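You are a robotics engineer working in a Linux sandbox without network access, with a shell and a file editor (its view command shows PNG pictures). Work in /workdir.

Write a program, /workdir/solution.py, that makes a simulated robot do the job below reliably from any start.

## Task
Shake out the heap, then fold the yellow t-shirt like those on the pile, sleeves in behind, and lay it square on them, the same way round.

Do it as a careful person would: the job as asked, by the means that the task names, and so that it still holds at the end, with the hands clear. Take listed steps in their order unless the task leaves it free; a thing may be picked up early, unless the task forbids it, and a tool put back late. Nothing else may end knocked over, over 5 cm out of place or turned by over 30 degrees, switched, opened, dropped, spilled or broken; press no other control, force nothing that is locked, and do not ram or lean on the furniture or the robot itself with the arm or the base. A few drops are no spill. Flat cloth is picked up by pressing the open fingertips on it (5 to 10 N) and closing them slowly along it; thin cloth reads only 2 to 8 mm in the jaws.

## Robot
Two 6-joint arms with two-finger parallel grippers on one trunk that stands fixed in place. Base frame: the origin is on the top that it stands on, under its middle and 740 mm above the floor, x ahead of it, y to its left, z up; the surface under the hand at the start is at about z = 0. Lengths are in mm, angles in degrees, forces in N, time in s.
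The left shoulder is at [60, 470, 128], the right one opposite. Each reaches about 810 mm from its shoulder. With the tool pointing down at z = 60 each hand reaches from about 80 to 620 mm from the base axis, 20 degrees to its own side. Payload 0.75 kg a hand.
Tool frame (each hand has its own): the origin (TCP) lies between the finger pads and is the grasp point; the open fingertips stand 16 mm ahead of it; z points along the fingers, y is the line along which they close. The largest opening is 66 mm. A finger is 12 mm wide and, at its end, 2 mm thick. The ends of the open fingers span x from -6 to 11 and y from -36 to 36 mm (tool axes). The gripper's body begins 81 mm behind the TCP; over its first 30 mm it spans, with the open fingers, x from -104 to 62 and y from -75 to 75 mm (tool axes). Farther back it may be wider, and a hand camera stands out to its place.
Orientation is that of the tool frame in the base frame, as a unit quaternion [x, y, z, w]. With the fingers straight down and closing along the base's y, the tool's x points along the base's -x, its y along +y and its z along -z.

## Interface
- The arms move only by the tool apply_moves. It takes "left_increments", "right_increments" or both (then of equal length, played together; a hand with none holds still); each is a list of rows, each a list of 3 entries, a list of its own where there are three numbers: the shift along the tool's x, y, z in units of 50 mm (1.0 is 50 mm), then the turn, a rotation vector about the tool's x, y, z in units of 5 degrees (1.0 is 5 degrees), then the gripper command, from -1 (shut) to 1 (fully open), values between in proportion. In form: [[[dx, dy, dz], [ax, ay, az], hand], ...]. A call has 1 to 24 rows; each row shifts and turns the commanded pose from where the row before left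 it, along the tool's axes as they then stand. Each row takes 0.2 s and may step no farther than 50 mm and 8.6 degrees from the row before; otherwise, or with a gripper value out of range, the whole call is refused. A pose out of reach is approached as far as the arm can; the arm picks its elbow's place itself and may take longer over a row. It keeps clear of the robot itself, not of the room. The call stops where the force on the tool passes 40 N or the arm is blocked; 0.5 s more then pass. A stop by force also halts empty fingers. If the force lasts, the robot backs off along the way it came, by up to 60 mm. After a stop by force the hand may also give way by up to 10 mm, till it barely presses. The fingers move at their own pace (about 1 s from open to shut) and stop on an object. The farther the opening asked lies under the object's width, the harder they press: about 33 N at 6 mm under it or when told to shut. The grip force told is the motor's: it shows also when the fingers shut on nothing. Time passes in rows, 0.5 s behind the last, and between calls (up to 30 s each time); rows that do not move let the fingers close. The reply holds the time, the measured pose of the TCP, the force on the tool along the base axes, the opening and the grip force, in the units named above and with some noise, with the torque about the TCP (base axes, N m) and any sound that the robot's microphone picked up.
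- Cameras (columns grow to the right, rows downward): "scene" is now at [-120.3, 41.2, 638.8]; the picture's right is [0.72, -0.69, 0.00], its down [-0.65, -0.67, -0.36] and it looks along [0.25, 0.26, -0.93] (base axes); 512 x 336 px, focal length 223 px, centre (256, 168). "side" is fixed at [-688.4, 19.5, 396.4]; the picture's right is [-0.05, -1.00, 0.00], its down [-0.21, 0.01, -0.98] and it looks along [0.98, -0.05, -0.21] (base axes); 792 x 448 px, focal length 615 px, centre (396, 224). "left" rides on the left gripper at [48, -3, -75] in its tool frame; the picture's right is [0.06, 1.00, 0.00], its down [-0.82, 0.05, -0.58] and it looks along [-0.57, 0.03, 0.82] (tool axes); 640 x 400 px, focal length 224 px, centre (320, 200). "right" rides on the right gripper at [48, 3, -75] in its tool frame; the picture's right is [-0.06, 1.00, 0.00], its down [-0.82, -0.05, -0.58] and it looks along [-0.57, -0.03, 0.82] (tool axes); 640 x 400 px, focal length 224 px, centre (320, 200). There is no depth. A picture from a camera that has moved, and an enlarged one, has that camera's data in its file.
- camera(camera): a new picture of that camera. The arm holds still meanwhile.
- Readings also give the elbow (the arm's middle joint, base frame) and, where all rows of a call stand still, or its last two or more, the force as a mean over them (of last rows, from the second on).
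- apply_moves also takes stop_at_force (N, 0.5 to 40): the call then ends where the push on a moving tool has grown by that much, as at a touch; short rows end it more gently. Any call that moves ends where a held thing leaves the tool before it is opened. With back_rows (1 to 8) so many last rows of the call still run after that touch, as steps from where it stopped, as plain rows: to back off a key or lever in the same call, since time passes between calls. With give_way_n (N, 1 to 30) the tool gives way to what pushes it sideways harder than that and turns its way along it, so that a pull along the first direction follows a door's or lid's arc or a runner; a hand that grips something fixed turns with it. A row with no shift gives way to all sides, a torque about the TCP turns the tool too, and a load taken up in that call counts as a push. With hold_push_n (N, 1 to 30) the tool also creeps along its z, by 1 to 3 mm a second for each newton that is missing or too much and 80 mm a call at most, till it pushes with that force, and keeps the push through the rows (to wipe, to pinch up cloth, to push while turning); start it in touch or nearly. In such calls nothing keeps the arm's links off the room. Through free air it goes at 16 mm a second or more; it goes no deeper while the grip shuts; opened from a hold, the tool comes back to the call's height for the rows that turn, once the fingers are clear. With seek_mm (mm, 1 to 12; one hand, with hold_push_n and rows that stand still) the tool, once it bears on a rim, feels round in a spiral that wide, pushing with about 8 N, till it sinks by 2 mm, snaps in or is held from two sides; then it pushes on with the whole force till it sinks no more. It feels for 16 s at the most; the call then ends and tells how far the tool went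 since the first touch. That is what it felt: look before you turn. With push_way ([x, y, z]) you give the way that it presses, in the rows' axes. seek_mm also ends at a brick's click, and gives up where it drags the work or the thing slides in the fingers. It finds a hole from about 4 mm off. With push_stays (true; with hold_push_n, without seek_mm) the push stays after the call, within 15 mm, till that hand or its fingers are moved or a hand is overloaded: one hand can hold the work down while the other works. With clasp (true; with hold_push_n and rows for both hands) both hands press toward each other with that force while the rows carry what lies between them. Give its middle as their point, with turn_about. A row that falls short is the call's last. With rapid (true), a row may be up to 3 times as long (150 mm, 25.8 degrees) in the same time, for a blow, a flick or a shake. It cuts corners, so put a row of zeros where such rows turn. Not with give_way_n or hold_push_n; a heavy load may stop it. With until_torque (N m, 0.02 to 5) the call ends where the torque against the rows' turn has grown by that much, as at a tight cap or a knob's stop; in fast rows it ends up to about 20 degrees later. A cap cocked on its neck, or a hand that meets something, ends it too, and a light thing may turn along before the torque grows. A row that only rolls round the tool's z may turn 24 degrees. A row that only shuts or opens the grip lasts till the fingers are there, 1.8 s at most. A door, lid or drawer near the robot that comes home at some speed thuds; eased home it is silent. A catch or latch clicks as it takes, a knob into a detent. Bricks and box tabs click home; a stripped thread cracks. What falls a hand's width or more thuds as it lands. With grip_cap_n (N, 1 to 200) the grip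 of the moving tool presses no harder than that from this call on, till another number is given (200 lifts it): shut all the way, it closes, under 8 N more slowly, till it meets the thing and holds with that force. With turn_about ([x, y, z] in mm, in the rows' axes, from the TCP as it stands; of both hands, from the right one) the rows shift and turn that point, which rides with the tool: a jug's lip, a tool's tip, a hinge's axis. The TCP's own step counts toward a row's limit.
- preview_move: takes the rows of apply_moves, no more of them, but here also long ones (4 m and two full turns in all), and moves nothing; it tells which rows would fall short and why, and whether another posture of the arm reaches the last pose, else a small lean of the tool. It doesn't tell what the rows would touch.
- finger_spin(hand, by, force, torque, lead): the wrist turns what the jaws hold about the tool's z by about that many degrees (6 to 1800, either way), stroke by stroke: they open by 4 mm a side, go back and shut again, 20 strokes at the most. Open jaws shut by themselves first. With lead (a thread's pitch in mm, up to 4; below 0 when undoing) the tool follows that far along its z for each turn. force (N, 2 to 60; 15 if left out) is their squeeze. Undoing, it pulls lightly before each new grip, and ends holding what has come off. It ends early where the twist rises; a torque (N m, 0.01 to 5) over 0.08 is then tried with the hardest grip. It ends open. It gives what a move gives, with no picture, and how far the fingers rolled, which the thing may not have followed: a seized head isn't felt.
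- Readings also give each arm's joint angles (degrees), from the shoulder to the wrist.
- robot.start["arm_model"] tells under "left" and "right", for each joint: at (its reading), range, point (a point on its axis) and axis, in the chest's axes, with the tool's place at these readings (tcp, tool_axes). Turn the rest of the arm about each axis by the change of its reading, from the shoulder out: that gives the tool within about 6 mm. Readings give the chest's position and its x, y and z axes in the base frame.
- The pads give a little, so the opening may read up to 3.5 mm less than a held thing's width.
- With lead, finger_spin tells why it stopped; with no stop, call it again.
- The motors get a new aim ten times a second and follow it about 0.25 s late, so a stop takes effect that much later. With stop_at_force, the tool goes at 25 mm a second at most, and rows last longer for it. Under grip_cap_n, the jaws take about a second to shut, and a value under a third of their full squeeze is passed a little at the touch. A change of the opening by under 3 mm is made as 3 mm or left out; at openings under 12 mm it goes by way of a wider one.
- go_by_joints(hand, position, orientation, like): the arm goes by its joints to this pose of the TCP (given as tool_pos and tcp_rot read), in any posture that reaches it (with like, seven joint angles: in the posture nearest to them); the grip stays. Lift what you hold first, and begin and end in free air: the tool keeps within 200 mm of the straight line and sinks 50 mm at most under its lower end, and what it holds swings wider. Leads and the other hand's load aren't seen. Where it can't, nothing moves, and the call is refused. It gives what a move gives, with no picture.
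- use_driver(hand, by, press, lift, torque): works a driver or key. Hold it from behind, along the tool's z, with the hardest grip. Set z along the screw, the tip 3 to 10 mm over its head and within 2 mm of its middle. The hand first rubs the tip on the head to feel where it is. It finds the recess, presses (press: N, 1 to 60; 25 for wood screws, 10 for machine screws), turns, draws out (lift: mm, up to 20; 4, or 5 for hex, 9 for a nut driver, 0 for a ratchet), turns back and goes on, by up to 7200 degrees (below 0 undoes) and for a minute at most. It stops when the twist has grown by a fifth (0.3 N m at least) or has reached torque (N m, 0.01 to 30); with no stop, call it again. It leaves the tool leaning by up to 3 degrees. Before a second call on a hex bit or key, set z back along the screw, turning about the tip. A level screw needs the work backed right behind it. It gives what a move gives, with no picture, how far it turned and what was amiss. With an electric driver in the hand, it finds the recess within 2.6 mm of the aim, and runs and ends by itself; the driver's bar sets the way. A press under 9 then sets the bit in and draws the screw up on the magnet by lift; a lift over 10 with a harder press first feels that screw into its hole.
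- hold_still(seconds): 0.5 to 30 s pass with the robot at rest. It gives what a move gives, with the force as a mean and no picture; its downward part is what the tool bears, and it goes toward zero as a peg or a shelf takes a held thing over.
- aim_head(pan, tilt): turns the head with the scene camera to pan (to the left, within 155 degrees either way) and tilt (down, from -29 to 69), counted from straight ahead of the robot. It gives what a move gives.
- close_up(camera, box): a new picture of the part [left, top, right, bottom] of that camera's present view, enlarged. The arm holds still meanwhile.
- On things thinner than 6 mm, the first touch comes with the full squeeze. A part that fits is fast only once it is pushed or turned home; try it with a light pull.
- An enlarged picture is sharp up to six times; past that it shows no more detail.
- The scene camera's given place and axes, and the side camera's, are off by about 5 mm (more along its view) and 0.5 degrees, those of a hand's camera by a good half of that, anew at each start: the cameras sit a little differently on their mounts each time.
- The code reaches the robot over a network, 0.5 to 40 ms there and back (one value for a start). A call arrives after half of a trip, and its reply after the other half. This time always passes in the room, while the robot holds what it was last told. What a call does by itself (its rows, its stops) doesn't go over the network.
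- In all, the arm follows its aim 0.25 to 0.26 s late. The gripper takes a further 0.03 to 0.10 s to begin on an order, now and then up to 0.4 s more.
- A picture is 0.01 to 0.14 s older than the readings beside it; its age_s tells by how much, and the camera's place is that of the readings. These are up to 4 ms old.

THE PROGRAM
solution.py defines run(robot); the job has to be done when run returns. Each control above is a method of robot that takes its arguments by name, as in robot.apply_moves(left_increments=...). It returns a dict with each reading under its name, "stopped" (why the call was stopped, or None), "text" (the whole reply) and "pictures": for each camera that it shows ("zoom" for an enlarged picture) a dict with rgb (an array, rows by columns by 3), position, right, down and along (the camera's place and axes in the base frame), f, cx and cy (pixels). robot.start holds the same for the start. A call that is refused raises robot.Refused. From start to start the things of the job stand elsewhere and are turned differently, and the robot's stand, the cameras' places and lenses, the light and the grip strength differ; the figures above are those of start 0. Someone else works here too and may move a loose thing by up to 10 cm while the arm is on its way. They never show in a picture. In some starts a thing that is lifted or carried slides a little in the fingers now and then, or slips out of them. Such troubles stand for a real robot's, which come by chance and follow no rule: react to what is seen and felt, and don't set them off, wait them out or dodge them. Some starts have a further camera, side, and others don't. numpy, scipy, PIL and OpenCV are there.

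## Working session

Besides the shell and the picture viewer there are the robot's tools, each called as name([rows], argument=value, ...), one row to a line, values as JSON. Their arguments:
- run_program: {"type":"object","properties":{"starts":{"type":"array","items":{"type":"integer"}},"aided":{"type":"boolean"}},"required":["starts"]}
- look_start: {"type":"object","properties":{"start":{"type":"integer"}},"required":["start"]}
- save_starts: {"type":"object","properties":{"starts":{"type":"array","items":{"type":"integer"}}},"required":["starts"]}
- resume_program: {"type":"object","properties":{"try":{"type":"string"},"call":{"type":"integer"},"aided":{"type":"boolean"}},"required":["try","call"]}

Start 0 reads:
time: 0.0
left_tool_pos: [262.4, 326.3, 357.5]
left_tcp_rot: [0.0, 1.0, 0.002, -0.003]
left_wrist_force: [-0.5, -0.1, 0.0]
left_wrist_torque: [-0.01, -0.02, 0.0]
left_width: 66.0
left_grip_force: 0.1
left_joint angles: [35.4, -15.6, 0.0, 81.2, 0.0, 114.9, 35.4]
left_elbow: [41.0, 483.9, 433.2]
right_tool_pos: [396.2, -469.5, 204.5]
right_tcp_rot: [0.001, 1.0, 0.001, -0.005]
right_wrist_force: [-0.6, 0.5, 0.6]
right_wrist_torque: [0.02, 0.03, 0.0]
right_width: 66.0
right_grip_force: 0.2
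right_joint angles: [0.0, -3.8, 0.0, 99.0, 0.1, 85.4, 0.1]
right_elbow: [99.1, -470.0, 431.1]
chest position: [-0.1, -0.1, 128.1]
chest axes: [[1.0, 0.0, 0.0], [0.0, 1.0, 0.0], [0.0, 0.0, 1.0]]
head pan, tilt: [46.1, 68.8]
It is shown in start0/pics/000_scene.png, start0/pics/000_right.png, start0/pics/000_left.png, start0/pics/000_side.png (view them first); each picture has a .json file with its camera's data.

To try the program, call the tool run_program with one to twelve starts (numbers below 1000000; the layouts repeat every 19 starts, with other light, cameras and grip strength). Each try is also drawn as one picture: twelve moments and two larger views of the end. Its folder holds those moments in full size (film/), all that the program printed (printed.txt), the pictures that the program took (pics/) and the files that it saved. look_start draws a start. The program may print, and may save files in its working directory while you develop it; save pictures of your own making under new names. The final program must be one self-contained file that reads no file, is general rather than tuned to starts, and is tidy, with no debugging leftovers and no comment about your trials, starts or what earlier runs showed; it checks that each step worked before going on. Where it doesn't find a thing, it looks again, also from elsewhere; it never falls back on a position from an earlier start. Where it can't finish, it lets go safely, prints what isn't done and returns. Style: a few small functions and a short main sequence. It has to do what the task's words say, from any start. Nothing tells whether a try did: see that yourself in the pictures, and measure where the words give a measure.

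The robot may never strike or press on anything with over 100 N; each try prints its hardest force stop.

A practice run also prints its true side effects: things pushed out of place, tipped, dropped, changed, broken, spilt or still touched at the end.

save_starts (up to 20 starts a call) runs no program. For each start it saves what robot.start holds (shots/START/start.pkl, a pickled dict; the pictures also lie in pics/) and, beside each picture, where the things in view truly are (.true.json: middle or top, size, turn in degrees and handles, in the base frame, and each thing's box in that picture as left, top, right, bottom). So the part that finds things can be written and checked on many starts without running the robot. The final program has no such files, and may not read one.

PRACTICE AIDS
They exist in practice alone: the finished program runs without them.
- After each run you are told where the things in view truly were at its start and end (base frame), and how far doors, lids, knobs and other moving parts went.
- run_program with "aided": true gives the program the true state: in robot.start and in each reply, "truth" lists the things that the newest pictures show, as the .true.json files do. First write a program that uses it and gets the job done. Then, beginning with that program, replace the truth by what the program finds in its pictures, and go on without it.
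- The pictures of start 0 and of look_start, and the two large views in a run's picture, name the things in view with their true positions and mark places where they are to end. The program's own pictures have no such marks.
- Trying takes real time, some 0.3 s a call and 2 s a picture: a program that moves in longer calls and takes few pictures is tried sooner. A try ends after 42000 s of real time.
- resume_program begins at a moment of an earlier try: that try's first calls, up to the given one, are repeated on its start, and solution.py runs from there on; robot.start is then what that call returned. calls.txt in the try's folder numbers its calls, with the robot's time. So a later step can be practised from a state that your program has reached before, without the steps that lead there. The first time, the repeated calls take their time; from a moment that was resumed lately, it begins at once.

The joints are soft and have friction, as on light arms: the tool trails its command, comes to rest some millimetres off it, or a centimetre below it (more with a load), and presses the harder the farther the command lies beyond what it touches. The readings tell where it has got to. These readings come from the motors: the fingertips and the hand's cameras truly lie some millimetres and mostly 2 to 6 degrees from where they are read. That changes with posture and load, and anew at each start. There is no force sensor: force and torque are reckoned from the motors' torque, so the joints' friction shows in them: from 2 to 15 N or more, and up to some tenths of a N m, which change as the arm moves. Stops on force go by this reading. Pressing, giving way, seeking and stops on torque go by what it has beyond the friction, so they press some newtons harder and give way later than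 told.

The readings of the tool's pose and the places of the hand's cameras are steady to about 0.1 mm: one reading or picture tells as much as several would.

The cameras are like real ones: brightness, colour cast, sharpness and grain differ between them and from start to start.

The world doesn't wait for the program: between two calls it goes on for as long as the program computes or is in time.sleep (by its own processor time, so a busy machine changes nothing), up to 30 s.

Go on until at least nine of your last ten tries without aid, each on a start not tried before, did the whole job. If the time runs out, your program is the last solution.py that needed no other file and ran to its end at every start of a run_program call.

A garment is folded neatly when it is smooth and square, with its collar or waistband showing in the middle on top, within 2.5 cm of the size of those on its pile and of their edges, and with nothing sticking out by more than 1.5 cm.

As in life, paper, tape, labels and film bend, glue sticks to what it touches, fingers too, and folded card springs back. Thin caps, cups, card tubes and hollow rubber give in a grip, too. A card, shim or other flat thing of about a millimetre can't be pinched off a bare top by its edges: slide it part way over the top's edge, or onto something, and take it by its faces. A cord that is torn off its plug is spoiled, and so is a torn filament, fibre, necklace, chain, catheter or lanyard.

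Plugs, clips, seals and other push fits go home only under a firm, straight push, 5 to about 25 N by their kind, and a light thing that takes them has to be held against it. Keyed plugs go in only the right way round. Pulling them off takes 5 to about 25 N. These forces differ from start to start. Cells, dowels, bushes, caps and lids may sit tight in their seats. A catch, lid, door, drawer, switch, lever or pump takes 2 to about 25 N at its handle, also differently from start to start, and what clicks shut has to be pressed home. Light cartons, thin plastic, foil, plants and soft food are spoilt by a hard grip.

```bash
cd /workdir; ls -laR . | head -50; cat start0/pics/*.json; nproc; free -g; python3 -c "import cv2, scipy, numpy; print(cv2.__version__, scipy.__version__, numpy.__version__)"; pip list 2>/dev/null
```

```text
.:
total 16
drwxr-xr-x  4 agent agent 4096 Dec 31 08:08 .
drwxr-xr-x 22 root  root  4096 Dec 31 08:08 ..
drwxr-xr-x  2 agent agent 4096 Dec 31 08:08 pics
drwxr-xr-x  3 agent agent 4096 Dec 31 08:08 start0

./pics:
total 8
drwxr-xr-x 2 agent agent 4096 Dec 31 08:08 .
drwxr-xr-x 4 agent agent 4096 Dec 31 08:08 ..

./start0:
total 12
drwxr-xr-x 3 agent agent 4096 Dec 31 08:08 .
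drwxr-xr-x 4 agent agent 4096 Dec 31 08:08 ..
drwxr-xr-x 2 agent agent 4096 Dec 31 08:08 pics

./start0/pics:
total 1204
drwxr-xr-x 2 agent agent   4096 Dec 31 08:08 .
drwxr-xr-x 3 agent agent   4096 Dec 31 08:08 ..
-rw-r--r-- 1 agent agent    195 Jan  1  1970 000_left.json
-rw-r--r-- 1 agent agent 260301 Jan  1  1970 000_left.png
-rw-r--r-- 1 agent agent    197 Jan  1  1970 000_right.json
-rw-r--r-- 1 agent agent 262071 Jan  1  1970 000_right.png
-rw-r--r-- 1 agent agent    193 Jan  1  1970 000_scene.json
-rw-r--r-- 1 agent agent 222356 Jan  1  1970 000_scene.png
-rw-r--r-- 1 agent agent    196 Jan  1  1970 000_side.json
-rw-r--r-- 1 agent agent 456873 Jan  1  1970 000_side.png
{"position": [215.7, 324.7, 432.3], "right": [-0.0596, 0.9982, 0.0042], "down": [0.8183, 0.0464, 0.5728], "along": [0.5717, 0.0375, -0.8196], "f": 223.9, "cx": 320.0, "cy": 200.0, "age_s": 0.073}{"position": [349.0, -466.6, 281.0], "right": [0.0617, 0.9981, 0.0013], "down": [0.8211, -0.0515, 0.5684], "along": [0.5674, -0.0341, -0.8227], "f": 223.9, "cx": 320.0, "cy": 200.0, "age_s": 0.072}{"position": [-120.3, 41.2, 638.8], "right": [0.7212, -0.6928, 0.0], "down": [-0.6457, -0.6721, -0.3624], "along": [0.251, 0.2613, -0.932], "f": 222.6, "cx": 256.0, "cy": 168.0, "age_s": 0.071}{"position": [-688.4, 19.5, 396.4], "right": [-0.0529, -0.9986, 0.0], "down": [-0.2134, 0.0113, -0.9769], "along": [0.9755, -0.0517, -0.2137], "f": 615.4, "cx": 396.0, "cy": 224.0, "age_s": 0.091}2
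               total        used        free      shared  buff/cache   available
Mem:               3           0           3           0           0           3
Swap:              0           0           0
4.12.0 1.16.1 2.3.5
```

View /workdir/start0/pics/000_scene.png

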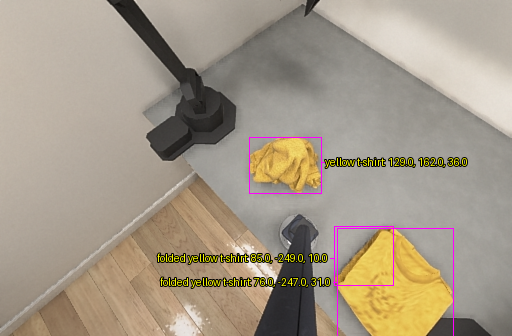

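View /workdir/start0/pics/000_side.png

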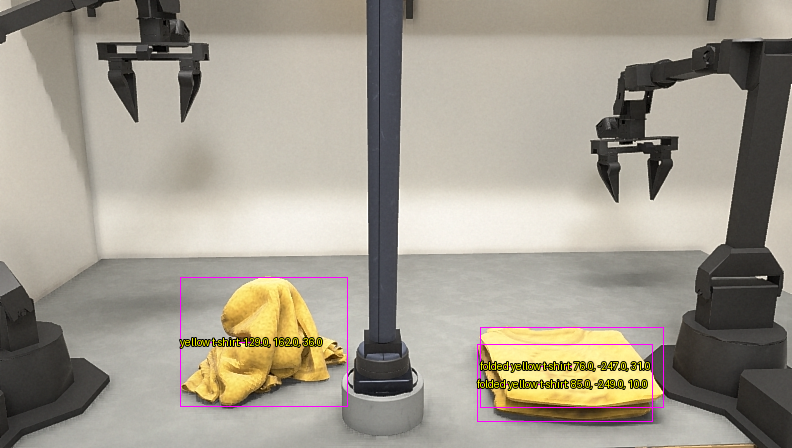

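View /workdir/start0/pics/000_left.png

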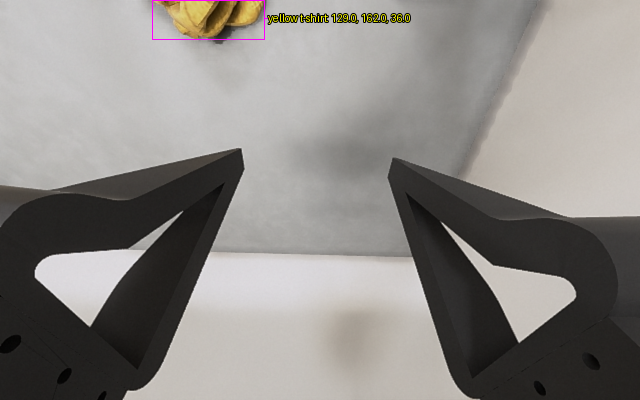

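View /workdir/start0/pics/000_right.png

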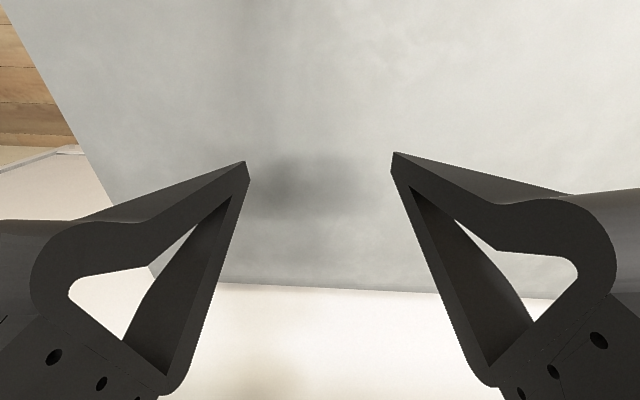

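save_starts(starts=[0,1,2,3,4,5,6,7,8,9,10,11,12,13,14,15,16,17,18])

```text
shots/0: start.pkl, pics/000_scene.true.json, pics/000_right.true.json, pics/000_left.true.json, pics/000_side.true.json
shots/1: start.pkl, pics/000_scene.true.json, pics/000_right.true.json, pics/000_left.true.json, pics/000_side.true.json
shots/2: start.pkl, pics/000_scene.true.json, pics/000_right.true.json, pics/000_left.true.json, pics/000_side.true.json
shots/3: start.pkl, pics/000_scene.true.json, pics/000_right.true.json, pics/000_left.true.json, pics/000_side.true.json
shots/4: start.pkl, pics/000_scene.true.json, pics/000_right.true.json, pics/000_left.true.json, pics/000_side.true.json
shots/5: start.pkl, pics/000_scene.true.json, pics/000_right.true.json, pics/000_left.true.json, pics/000_side.true.json
shots/6: start.pkl, pics/000_scene.true.json, pics/000_right.true.json, pics/000_left.true.json, pics/000_side.true.json
shots/7: start.pkl, pics/000_scene.true.json, pics/000_right.true.json, pics/000_left.true.json, pics/000_side.true.json
shots/8: start.pkl, pics/000_scene.true.json, pics/000_right.true.json, pics/000_left.true.json, pics/000_side.true.json
shots/9: start.pkl, pics/000_scene.true.json, pics/000_right.true.json, pics/000_left.true.json, pics/000_side.true.json
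shots/10: start.pkl, pics/000_scene.true.json, pics/000_right.true.json, pics/000_left.true.json, pics/000_side.true.json
shots/11: start.pkl, pics/000_scene.true.json, pics/000_right.true.json, pics/000_left.true.json, pics/000_side.true.json
shots/12: start.pkl, pics/000_scene.true.json, pics/000_right.true.json, pics/000_left.true.json, pics/000_side.true.json
shots/13: start.pkl, pics/000_scene.true.json, pics/000_right.true.json, pics/000_left.true.json, pics/000_side.true.json
shots/14: start.pkl, pics/000_scene.true.json, pics/000_right.true.json, pics/000_left.true.json, pics/000_side.true.json
shots/15: start.pkl, pics/000_scene.true.json, pics/000_right.true.json, pics/000_left.true.json, pics/000_side.true.json
shots/16: start.pkl, pics/000_scene.true.json, pics/000_right.true.json, pics/000_left.true.json, pics/000_side.true.json
shots/17: start.pkl, pics/000_scene.true.json, pics/000_right.true.json, pics/000_left.true.json, pics/000_side.true.json
shots/18: start.pkl, pics/000_scene.true.json, pics/000_right.true.json, pics/000_left.true.json, pics/000_side.true.json
```

```bash
cd /workdir; ls shots/0 shots/0/pics; cat shots/0/pics/000_scene.true.json; echo; python3 -c "
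import pickle
d=pickle.load(open('shots/0/start.pkl','rb'))
for k,v in d.items():
    if k=='pictures':
        for c,p in v.items(): print(c,{a:(b if a!='rgb' else b.shape) for a,b in p.items()})
    else: print(k,v)
"
python3 - <<'E'
import json,pickle
for s in range(19):
    things={}
    for c in ['scene','side','left','right']:
        try:
            t=json.load(open(f'shots/{s}/pics/000_{c}.true.json'))
        except Exception as e: continue
        for x in (t if isinstance(t,list) else t.get('things',[])):
            x.pop('box',None)
            things[json.dumps(x)]=1
    d=pickle.load(open(f'shots/{s}/start.pkl','rb'))
    print(s,list(d['pictures']), d.get('head pan, tilt'))
    for k in things: print('   ',k)
E
```

```text
shots/0:
pics
start.pkl

shots/0/pics:
000_left.json
000_left.png
000_left.true.json
000_right.json
000_right.png
000_right.true.json
000_scene.json
000_scene.png
000_scene.true.json
000_side.json
000_side.png
000_side.true.json
{"time_s": 0.0, "things": [{"name": "yellow t-shirt", "centre": [129.0, 162.0, 36.0], "corners": [[23.0, 187.0, 12.0], [161.0, 49.0, 7.0], [227.0, 132.0, 2.0], [66.0, 262.0, 10.0]], "top_z": 132.0, "own_corners": [[56.0, 166.0, 3.0], [141.0, 183.0, 20.0], [145.0, 61.0, 1.0], [75.0, 239.0, 1.0]], "lies_open": 0.17, "neck": [221.0, 114.0, 3.0], "box": [249, 137, 321, 193]}, {"name": "folded yellow t-shirt", "centre": [76.0, -247.0, 31.0], "size": [215.0, 244.0, 21.0], "yaw": -95.0, "tilt": 0, "foot_top_z": [21.0, 41.0], "box": [337, 228, 453, 336]}, {"name": "folded yellow t-shirt", "centre": [85.0, -249.0, 10.0], "size": [215.0, 244.0, 21.0], "yaw": -97.0, "tilt": 0, "foot_top_z": [-2.0, 22.0], "box": [334, 226, 393, 285]}]}
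stopped None
text time: 0.0
left_tool_pos: [262.4, 326.3, 357.5]
left_tcp_rot: [0.0, 1.0, 0.002, -0.003]
left_wrist_force: [-0.5, -0.1, 0.0]
left_wrist_torque: [-0.01, -0.02, 0.0]
left_width: 66.0
left_grip_force: 0.1
left_joint angles: [35.4, -15.6, 0.0, 81.2, 0.0, 114.9, 35.4]
left_elbow: [41.0, 483.9, 433.2]
right_tool_pos: [396.2, -469.5, 204.5]
right_tcp_rot: [0.001, 1.0, 0.001, -0.005]
right_wrist_force: [-0.6, 0.5, 0.6]
right_wrist_torque: [0.02, 0.03, 0.0]
right_width: 66.0
right_grip_force: 0.2
right_joint angles: [0.0, -3.8, 0.0, 99.0, 0.1, 85.4, 0.1]
right_elbow: [99.1, -470.0, 431.1]
chest position: [-0.1, -0.1, 128.1]
chest axes: [[1.0, 0.0, 0.0], [0.0, 1.0, 0.0], [0.0, 0.0, 1.0]]
head pan, tilt: [46.1, 68.8]
time 0.0
left_tool_pos [262.4, 326.3, 357.5]
left_tcp_rot [0.0, 1.0, 0.002, -0.003]
left_wrist_force [-0.5, -0.1, 0.0]
left_wrist_torque [-0.01, -0.02, 0.0]
left_width 66.0
left_grip_force 0.1
left_joint angles [35.4, -15.6, 0.0, 81.2, 0.0, 114.9, 35.4]
left_elbow [41.0, 483.9, 433.2]
right_tool_pos [396.2, -469.5, 204.5]
right_tcp_rot [0.001, 1.0, 0.001, -0.005]
right_wrist_force [-0.6, 0.5, 0.6]
right_wrist_torque [0.02, 0.03, 0.0]
right_width 66.0
right_grip_force 0.2
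right_joint angles [0.0, -3.8, 0.0, 99.0, 0.1, 85.4, 0.1]
right_elbow [99.1, -470.0, 431.1]
chest position [-0.1, -0.1, 128.1]
chest axes [[1.0, 0.0, 0.0], [0.0, 1.0, 0.0], [0.0, 0.0, 1.0]]
head pan, tilt [46.1, 68.8]
scene {'position': array([-120.3,   41.2,  638.8]), 'right': array([ 0.7212, -0.6928,  0.    ]), 'down': array([-0.6457, -0.6721, -0.3624]), 'along': array([ 0.251 ,  0.2613, -0.932 ]), 'f': 222.6, 'cx': 256.0, 'cy': 168.0, 'age_s': 0.071, 'rgb': (336, 512, 3)}
right {'position': array([ 349. , -466.6,  281. ]), 'right': array([0.0617, 0.9981, 0.0013]), 'down': array([ 0.8211, -0.0515,  0.5684]), 'along': array([ 0.5674, -0.0341, -0.8227]), 'f': 223.9, 'cx': 320.0, 'cy': 200.0, 'age_s': 0.072, 'rgb': (400, 640, 3)}
left {'position': array([215.7, 324.7, 432.3]), 'right': array([-0.0596,  0.9982,  0.0042]), 'down': array([0.8183, 0.0464, 0.5728]), 'along': array([ 0.5717,  0.0375, -0.8196]), 'f': 223.9, 'cx': 320.0, 'cy': 200.0, 'age_s': 0.073, 'rgb': (400, 640, 3)}
side {'position': array([-688.4,   19.5,  396.4]), 'right': array([-0.0529, -0.9986,  0.    ]), 'down': array([-0.2134,  0.0113, -0.9769]), 'along': array([ 0.9755, -0.0517, -0.2137]), 'f': 615.4, 'cx': 396.0, 'cy': 224.0, 'age_s': 0.091, 'rgb': (448, 792, 3)}
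arm_model {'left': {'at': [35.4, -15.64, 0.0, 81.19, -0.01, 114.85, 35.35], 'range': [[-175.0, 175.0], [-104.0, 70.0], [0.0, 0.0], [2.0, 178.0], [-175.0, 175.0], [-105.0, 126.0], [-175.0, 175.0]], 'point': [[60.0, 470.0, -48.0], [60.0, 470.0, 0.0], [60.0, 470.0, 0.0], [40.8, 483.6, 305.0], [189.2, 378.2, 387.8], [263.4, 325.4, 429.2], [262.8, 325.9, 324.4]], 'axis': [[0.0, 0.0, -1.0], [0.5793, 0.8151, 0.0], [0.0, 0.0, 0.0], [0.5793, 0.8151, 0.0], [-0.742, 0.5274, -0.414], [0.5792, 0.8152, 0.0002], [0.0055, -0.0042, 1.0]], 'slides': [False, False, False, False, False, False, False], 'tcp': [262.4, 326.3, 229.4], 'tool_axes': [[-1.0, 0.0, 0.0047], [0.0, 1.0, 0.0042], [-0.0047, 0.0042, -1.0]]}, 'right': {'at': [0.05, -3.84, 0.0, 99.02, 0.11, 85.42, 0.11], 'range': [[-175.0, 175.0], [-104.0, 70.0], [0.0, 0.0], [2.0, 178.0], [-175.0, 175.0], [-105.0, 126.0], [-175.0, 175.0]], 'point': [[60.0, -470.0, -48.0], [60.0, -470.0, 0.0], [60.0, -470.0, 0.0], [99.3, -470.0, 303.4], [298.5, -469.8, 285.3], [398.1, -469.7, 276.3], [397.0, -469.5, 171.5]], 'axis': [[0.0, 0.0, 1.0], [-0.0008, 1.0, 0.0], [0.0, 0.0, 0.0], [-0.0008, 1.0, 0.0], [0.9959, 0.0008, -0.0903], [-0.0006, 1.0, 0.0019], [-0.0104, 0.0019, -0.9999]], 'slides': [False, False, False, False, False, False, False], 'tcp': [396.1, -469.3, 76.5], 'tool_axes': [[-1.0, 0.002, 0.0096], [0.002, 1.0, 0.0019], [-0.0096, 0.0019, -1.0]]}}
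0 ['scene', 'right', 'left', 'side'] [46.1, 68.8]
    {"name": "yellow t-shirt", "centre": [129.0, 162.0, 36.0], "corners": [[23.0, 187.0, 12.0], [161.0, 49.0, 7.0], [227.0, 132.0, 2.0], [66.0, 262.0, 10.0]], "top_z": 132.0, "own_corners": [[56.0, 166.0, 3.0], [141.0, 183.0, 20.0], [145.0, 61.0, 1.0], [75.0, 239.0, 1.0]], "lies_open": 0.17, "neck": [221.0, 114.0, 3.0]}
    {"name": "folded yellow t-shirt", "centre": [76.0, -247.0, 31.0], "size": [215.0, 244.0, 21.0], "yaw": -95.0, "tilt": 0, "foot_top_z": [21.0, 41.0]}
    {"name": "folded yellow t-shirt", "centre": [85.0, -249.0, 10.0], "size": [215.0, 244.0, 21.0], "yaw": -97.0, "tilt": 0, "foot_top_z": [-2.0, 22.0]}
1 ['scene', 'right', 'left', 'side'] [24.1, 60.2]
    {"name": "yellow t-shirt", "centre": [79.0, 212.0, 36.0], "corners": [[-27.0, 237.0, 12.0], [111.0, 99.0, 7.0], [177.0, 182.0, 2.0], [16.0, 312.0, 10.0]], "top_z": 132.0, "own_corners": [[6.0, 216.0, 3.0], [91.0, 233.0, 20.0], [95.0, 111.0, 1.0], [25.0, 289.0, 1.0]], "lies_open": 0.17, "neck": [171.0, 164.0, 3.0]}
    {"name": "folded yellow t-shirt", "centre": [97.0, -203.0, 31.0], "size": [215.0, 244.0, 21.0], "yaw": -73.0, "tilt": 0, "foot_top_z": [21.0, 41.0]}
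    {"name": "folded yellow t-shirt", "centre": [106.0, -190.0, 10.0], "size": [215.0, 244.0, 21.0], "yaw": -76.0, "tilt": 0, "foot_top_z": [-2.0, 22.0]}
2 ['scene', 'right', 'left', 'side'] [25.9, 58.9]
    {"name": "yellow t-shirt", "centre": [129.0, 162.0, 36.0], "corners": [[23.0, 187.0, 12.0], [161.0, 49.0, 7.0], [227.0, 132.0, 2.0], [66.0, 262.0, 10.0]], "top_z": 132.0, "own_corners": [[56.0, 166.0, 3.0], [141.0, 183.0, 20.0], [145.0, 61.0, 1.0], [75.0, 239.0, 1.0]], "lies_open": 0.17, "neck": [221.0, 114.0, 3.0]}
    {"name": "folded yellow t-shirt", "centre": [236.0, -209.0, 31.0], "size": [215.0, 244.0, 21.0], "yaw": -103.0, "tilt": 0, "foot_top_z": [21.0, 41.0]}
    {"name": "folded yellow t-shirt", "centre": [246.0, -212.0, 10.0], "size": [215.0, 244.0, 21.0], "yaw": -105.0, "tilt": 0, "foot_top_z": [-2.0, 22.0]}
3 ['scene', 'right', 'left', 'side'] [11.2, 68.8]
    {"name": "yellow t-shirt", "centre": [129.0, 162.0, 36.0], "corners": [[23.0, 187.0, 12.0], [161.0, 49.0, 7.0], [227.0, 132.0, 2.0], [66.0, 262.0, 10.0]], "top_z": 132.0, "own_corners": [[56.0, 166.0, 3.0], [141.0, 183.0, 20.0], [145.0, 61.0, 1.0], [75.0, 239.0, 1.0]], "lies_open": 0.17, "neck": [221.0, 114.0, 3.0]}
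    {"name": "folded yellow t-shirt", "centre": [105.0, -199.0, 31.0], "size": [215.0, 244.0, 21.0], "yaw": -101.0, "tilt": 0, "foot_top_z": [21.0, 41.0]}
    {"name": "folded yellow t-shirt", "centre": [114.0, -203.0, 10.0], "size": [215.0, 244.0, 21.0], "yaw": -103.0, "tilt": 0, "foot_top_z": [-2.0, 22.0]}
4 ['scene', 'right', 'left', 'side'] [26.5, 66.8]
    {"name": "yellow t-shirt", "centre": [121.0, 148.0, 36.0], "corners": [[23.0, 178.0, 2.0], [184.0, 48.0, 10.0], [227.0, 123.0, 12.0], [89.0, 261.0, 7.0]], "top_z": 132.0, "own_corners": [[194.0, 144.0, 3.0], [109.0, 127.0, 20.0], [105.0, 249.0, 1.0], [175.0, 71.0, 1.0]], "lies_open": 0.17, "neck": [29.0, 196.0, 3.0]}
    {"name": "folded yellow t-shirt", "centre": [161.0, -214.0, 31.0], "size": [215.0, 244.0, 21.0], "yaw": -104.0, "tilt": 0, "foot_top_z": [21.0, 41.0]}
    {"name": "folded yellow t-shirt", "centre": [171.0, -216.0, 10.0], "size": [215.0, 244.0, 21.0], "yaw": -107.0, "tilt": 0, "foot_top_z": [-2.0, 22.0]}
5 ['scene', 'right', 'left', 'side'] [48.1, 68.8]
    {"name": "yellow t-shirt", "centre": [129.0, 162.0, 36.0], "corners": [[23.0, 187.0, 12.0], [161.0, 49.0, 7.0], [227.0, 132.0, 2.0], [66.0, 262.0, 10.0]], "top_z": 132.0, "own_corners": [[56.0, 166.0, 3.0], [141.0, 183.0, 20.0], [145.0, 61.0, 1.0], [75.0, 239.0, 1.0]], "lies_open": 0.17, "neck": [221.0, 114.0, 3.0]}
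    {"name": "folded yellow t-shirt", "centre": [178.0, -237.0, 31.0], "size": [215.0, 244.0, 21.0], "yaw": -83.0, "tilt": 0, "foot_top_z": [21.0, 41.0]}
    {"name": "folded yellow t-shirt", "centre": [190.0, -228.0, 10.0], "size": [215.0, 244.0, 21.0], "yaw": -86.0, "tilt": 0, "foot_top_z": [-2.0, 22.0]}
6 ['scene', 'right', 'left', 'side'] [7.9, 60.7]
    {"name": "yellow t-shirt", "centre": [121.0, 148.0, 36.0], "corners": [[23.0, 178.0, 2.0], [184.0, 48.0, 10.0], [227.0, 123.0, 12.0], [89.0, 261.0, 7.0]], "top_z": 132.0, "own_corners": [[194.0, 144.0, 3.0], [109.0, 127.0, 20.0], [105.0, 249.0, 1.0], [175.0, 71.0, 1.0]], "lies_open": 0.17, "neck": [29.0, 196.0, 3.0]}
    {"name": "folded yellow t-shirt", "centre": [124.0, -218.0, 31.0], "size": [215.0, 244.0, 21.0], "yaw": -101.0, "tilt": 0, "foot_top_z": [21.0, 41.0]}
    {"name": "folded yellow t-shirt", "centre": [133.0, -222.0, 10.0], "size": [215.0, 244.0, 21.0], "yaw": -103.0, "tilt": 0, "foot_top_z": [-2.0, 22.0]}
7 ['scene', 'right', 'left', 'side'] [35.5, 57.4]
    {"name": "yellow t-shirt", "centre": [121.0, 148.0, 36.0], "corners": [[23.0, 178.0, 2.0], [184.0, 48.0, 10.0], [227.0, 123.0, 12.0], [89.0, 261.0, 7.0]], "top_z": 132.0, "own_corners": [[194.0, 144.0, 3.0], [109.0, 127.0, 20.0], [105.0, 249.0, 1.0], [175.0, 71.0, 1.0]], "lies_open": 0.17, "neck": [29.0, 196.0, 3.0]}
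    {"name": "folded yellow t-shirt", "centre": [134.0, -231.0, 31.0], "size": [215.0, 244.0, 21.0], "yaw": -116.0, "tilt": 0, "foot_top_z": [21.0, 41.0]}
    {"name": "folded yellow t-shirt", "centre": [144.0, -226.0, 10.0], "size": [215.0, 244.0, 21.0], "yaw": -118.0, "tilt": 0, "foot_top_z": [-2.0, 22.0]}
8 ['scene', 'right', 'left', 'side'] [39.9, 68.3]
    {"name": "yellow t-shirt", "centre": [121.0, 148.0, 36.0], "corners": [[23.0, 178.0, 2.0], [184.0, 48.0, 10.0], [227.0, 123.0, 12.0], [89.0, 261.0, 7.0]], "top_z": 132.0, "own_corners": [[194.0, 144.0, 3.0], [109.0, 127.0, 20.0], [105.0, 249.0, 1.0], [175.0, 71.0, 1.0]], "lies_open": 0.17, "neck": [29.0, 196.0, 3.0]}
    {"name": "folded yellow t-shirt", "centre": [179.0, -234.0, 31.0], "size": [215.0, 244.0, 21.0], "yaw": -79.0, "tilt": 0, "foot_top_z": [21.0, 41.0]}
    {"name": "folded yellow t-shirt", "centre": [190.0, -221.0, 10.0], "size": [215.0, 244.0, 21.0], "yaw": -81.0, "tilt": 0, "foot_top_z": [-2.0, 22.0]}
9 ['scene', 'right', 'left', 'side'] [30.4, 63.2]
    {"name": "yellow t-shirt", "centre": [121.0, 148.0, 36.0], "corners": [[23.0, 178.0, 2.0], [184.0, 48.0, 10.0], [227.0, 123.0, 12.0], [89.0, 261.0, 7.0]], "top_z": 132.0, "own_corners": [[194.0, 144.0, 3.0], [109.0, 127.0, 20.0], [105.0, 249.0, 1.0], [175.0, 71.0, 1.0]], "lies_open": 0.17, "neck": [29.0, 196.0, 3.0]}
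    {"name": "folded yellow t-shirt", "centre": [183.0, -229.0, 31.0], "size": [215.0, 244.0, 21.0], "yaw": -95.0, "tilt": 0, "foot_top_z": [21.0, 41.0]}
    {"name": "folded yellow t-shirt", "centre": [192.0, -230.0, 10.0], "size": [215.0, 244.0, 21.0], "yaw": -97.0, "tilt": 0, "foot_top_z": [-2.0, 22.0]}
10 ['scene', 'right', 'left', 'side'] [50.9, 68.8]
    {"name": "yellow t-shirt", "centre": [121.0, 148.0, 36.0], "corners": [[23.0, 178.0, 2.0], [184.0, 48.0, 10.0], [227.0, 123.0, 12.0], [89.0, 261.0, 7.0]], "top_z": 132.0, "own_corners": [[194.0, 144.0, 3.0], [109.0, 127.0, 20.0], [105.0, 249.0, 1.0], [175.0, 71.0, 1.0]], "lies_open": 0.17, "neck": [29.0, 196.0, 3.0]}
    {"name": "folded yellow t-shirt", "centre": [191.0, -227.0, 31.0], "size": [215.0, 244.0, 21.0], "yaw": -89.0, "tilt": 0, "foot_top_z": [21.0, 41.0]}
    {"name": "folded yellow t-shirt", "centre": [199.0, -222.0, 10.0], "size": [215.0, 244.0, 21.0], "yaw": -91.0, "tilt": 0, "foot_top_z": [-2.0, 22.0]}
11 ['scene', 'right', 'left', 'side'] [38.1, 68.8]
    {"name": "yellow t-shirt", "centre": [71.0, 198.0, 36.0], "corners": [[-27.0, 228.0, 2.0], [134.0, 98.0, 10.0], [177.0, 173.0, 12.0], [39.0, 311.0, 7.0]], "top_z": 132.0, "own_corners": [[144.0, 194.0, 3.0], [59.0, 177.0, 20.0], [55.0, 299.0, 1.0], [125.0, 121.0, 1.0]], "lies_open": 0.17, "neck": [-21.0, 246.0, 3.0]}
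12 ['scene', 'right', 'left', 'side'] [36.5, 61.7]
    {"name": "yellow t-shirt", "centre": [121.0, 148.0, 36.0], "corners": [[23.0, 178.0, 2.0], [184.0, 48.0, 10.0], [227.0, 123.0, 12.0], [89.0, 261.0, 7.0]], "top_z": 132.0, "own_corners": [[194.0, 144.0, 3.0], [109.0, 127.0, 20.0], [105.0, 249.0, 1.0], [175.0, 71.0, 1.0]], "lies_open": 0.17, "neck": [29.0, 196.0, 3.0]}
    {"name": "folded yellow t-shirt", "centre": [99.0, -213.0, 31.0], "size": [215.0, 244.0, 21.0], "yaw": -74.0, "tilt": 0, "foot_top_z": [21.0, 41.0]}
    {"name": "folded yellow t-shirt", "centre": [109.0, -200.0, 10.0], "size": [215.0, 244.0, 21.0], "yaw": -76.0, "tilt": 0, "foot_top_z": [-2.0, 22.0]}
13 ['scene', 'right', 'left', 'side'] [14.1, 67.8]
    {"name": "yellow t-shirt", "centre": [121.0, 148.0, 36.0], "corners": [[23.0, 178.0, 2.0], [184.0, 48.0, 10.0], [227.0, 123.0, 12.0], [89.0, 261.0, 7.0]], "top_z": 132.0, "own_corners": [[194.0, 144.0, 3.0], [109.0, 127.0, 20.0], [105.0, 249.0, 1.0], [175.0, 71.0, 1.0]], "lies_open": 0.17, "neck": [29.0, 196.0, 3.0]}
    {"name": "folded yellow t-shirt", "centre": [78.0, -207.0, 31.0], "size": [215.0, 244.0, 21.0], "yaw": -92.0, "tilt": 0, "foot_top_z": [21.0, 41.0]}
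14 ['scene', 'right', 'left', 'side'] [26.7, 68.8]
    {"name": "yellow t-shirt", "centre": [121.0, 148.0, 36.0], "corners": [[23.0, 178.0, 2.0], [184.0, 48.0, 10.0], [227.0, 123.0, 12.0], [89.0, 261.0, 7.0]], "top_z": 132.0, "own_corners": [[194.0, 144.0, 3.0], [109.0, 127.0, 20.0], [105.0, 249.0, 1.0], [175.0, 71.0, 1.0]], "lies_open": 0.17, "neck": [29.0, 196.0, 3.0]}
    {"name": "folded yellow t-shirt", "centre": [208.0, -207.0, 31.0], "size": [215.0, 244.0, 21.0], "yaw": -90.0, "tilt": 0, "foot_top_z": [21.0, 41.0]}
    {"name": "folded yellow t-shirt", "centre": [217.0, -204.0, 10.0], "size": [215.0, 244.0, 21.0], "yaw": -92.0, "tilt": 0, "foot_top_z": [-2.0, 22.0]}
15 ['scene', 'right', 'left', 'side'] [31.4, 68.2]
    {"name": "yellow t-shirt", "centre": [121.0, 148.0, 36.0], "corners": [[23.0, 178.0, 2.0], [184.0, 48.0, 10.0], [227.0, 123.0, 12.0], [89.0, 261.0, 7.0]], "top_z": 132.0, "own_corners": [[194.0, 144.0, 3.0], [109.0, 127.0, 20.0], [105.0, 249.0, 1.0], [175.0, 71.0, 1.0]], "lies_open": 0.17, "neck": [29.0, 196.0, 3.0]}
    {"name": "folded yellow t-shirt", "centre": [201.0, -215.0, 31.0], "size": [215.0, 244.0, 21.0], "yaw": -91.0, "tilt": 0, "foot_top_z": [21.0, 41.0]}
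    {"name": "folded yellow t-shirt", "centre": [210.0, -213.0, 10.0], "size": [215.0, 244.0, 21.0], "yaw": -94.0, "tilt": 0, "foot_top_z": [-2.0, 22.0]}
16 ['scene', 'right', 'left', 'side'] [49.8, 63.2]
    {"name": "yellow t-shirt", "centre": [121.0, 148.0, 36.0], "corners": [[23.0, 178.0, 2.0], [184.0, 48.0, 10.0], [227.0, 123.0, 12.0], [89.0, 261.0, 7.0]], "top_z": 132.0, "own_corners": [[194.0, 144.0, 3.0], [109.0, 127.0, 20.0], [105.0, 249.0, 1.0], [175.0, 71.0, 1.0]], "lies_open": 0.17, "neck": [29.0, 196.0, 3.0]}
    {"name": "folded yellow t-shirt", "centre": [135.0, -215.0, 31.0], "size": [215.0, 244.0, 21.0], "yaw": -97.0, "tilt": 0, "foot_top_z": [21.0, 41.0]}
    {"name": "folded yellow t-shirt", "centre": [144.0, -218.0, 10.0], "size": [215.0, 244.0, 21.0], "yaw": -99.0, "tilt": 0, "foot_top_z": [-2.0, 22.0]}
17 ['scene', 'right', 'left', 'side'] [26.1, 59.0]
    {"name": "yellow t-shirt", "centre": [129.0, 112.0, 36.0], "corners": [[23.0, 137.0, 12.0], [161.0, -1.0, 7.0], [227.0, 82.0, 2.0], [66.0, 212.0, 10.0]], "top_z": 132.0, "own_corners": [[56.0, 116.0, 3.0], [141.0, 133.0, 20.0], [145.0, 11.0, 1.0], [75.0, 189.0, 1.0]], "lies_open": 0.17, "neck": [221.0, 64.0, 3.0]}
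    {"name": "folded yellow t-shirt", "centre": [188.0, -246.0, 31.0], "size": [215.0, 244.0, 21.0], "yaw": -62.0, "tilt": 0, "foot_top_z": [21.0, 41.0]}
    {"name": "folded yellow t-shirt", "centre": [188.0, -244.0, 10.0], "size": [215.0, 244.0, 21.0], "yaw": -62.0, "tilt": 0, "foot_top_z": [-2.0, 22.0]}
18 ['scene', 'right', 'left', 'side'] [12.5, 63.6]
    {"name": "yellow t-shirt", "centre": [121.0, 148.0, 36.0], "corners": [[23.0, 178.0, 2.0], [184.0, 48.0, 10.0], [227.0, 123.0, 12.0], [89.0, 261.0, 7.0]], "top_z": 132.0, "own_corners": [[194.0, 144.0, 3.0], [109.0, 127.0, 20.0], [105.0, 249.0, 1.0], [175.0, 71.0, 1.0]], "lies_open": 0.17, "neck": [29.0, 196.0, 3.0]}
    {"name": "folded yellow t-shirt", "centre": [248.0, -218.0, 31.0], "size": [215.0, 244.0, 21.0], "yaw": -100.0, "tilt": 0, "foot_top_z": [21.0, 41.0]}
    {"name": "folded yellow t-shirt", "centre": [258.0, -222.0, 10.0], "size": [215.0, 244.0, 21.0], "yaw": -103.0, "tilt": 0, "foot_top_z": [-2.0, 22.0]}
```

```bash
cd /workdir; mkdir -p v; python3 - <<'E'
import cv2,numpy as np
def grid(ims,n):
    while len(ims)%n: ims.append(np.zeros_like(ims[0]))
    return np.vstack([np.hstack(ims[i:i+n]) for i in range(0,len(ims),n)])
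cv2.imwrite('v/scenes.png',grid([cv2.imread(f'shots/{s}/pics/000_scene.png') for s in range(19)],4))
cv2.imwrite('v/sides.png',grid([cv2.resize(cv2.imread(f'shots/{s}/pics/000_side.png'),(495,280),interpolation=cv2.INTER_AREA) for s in range(19)],4))
E
```

```text
(no output)
```

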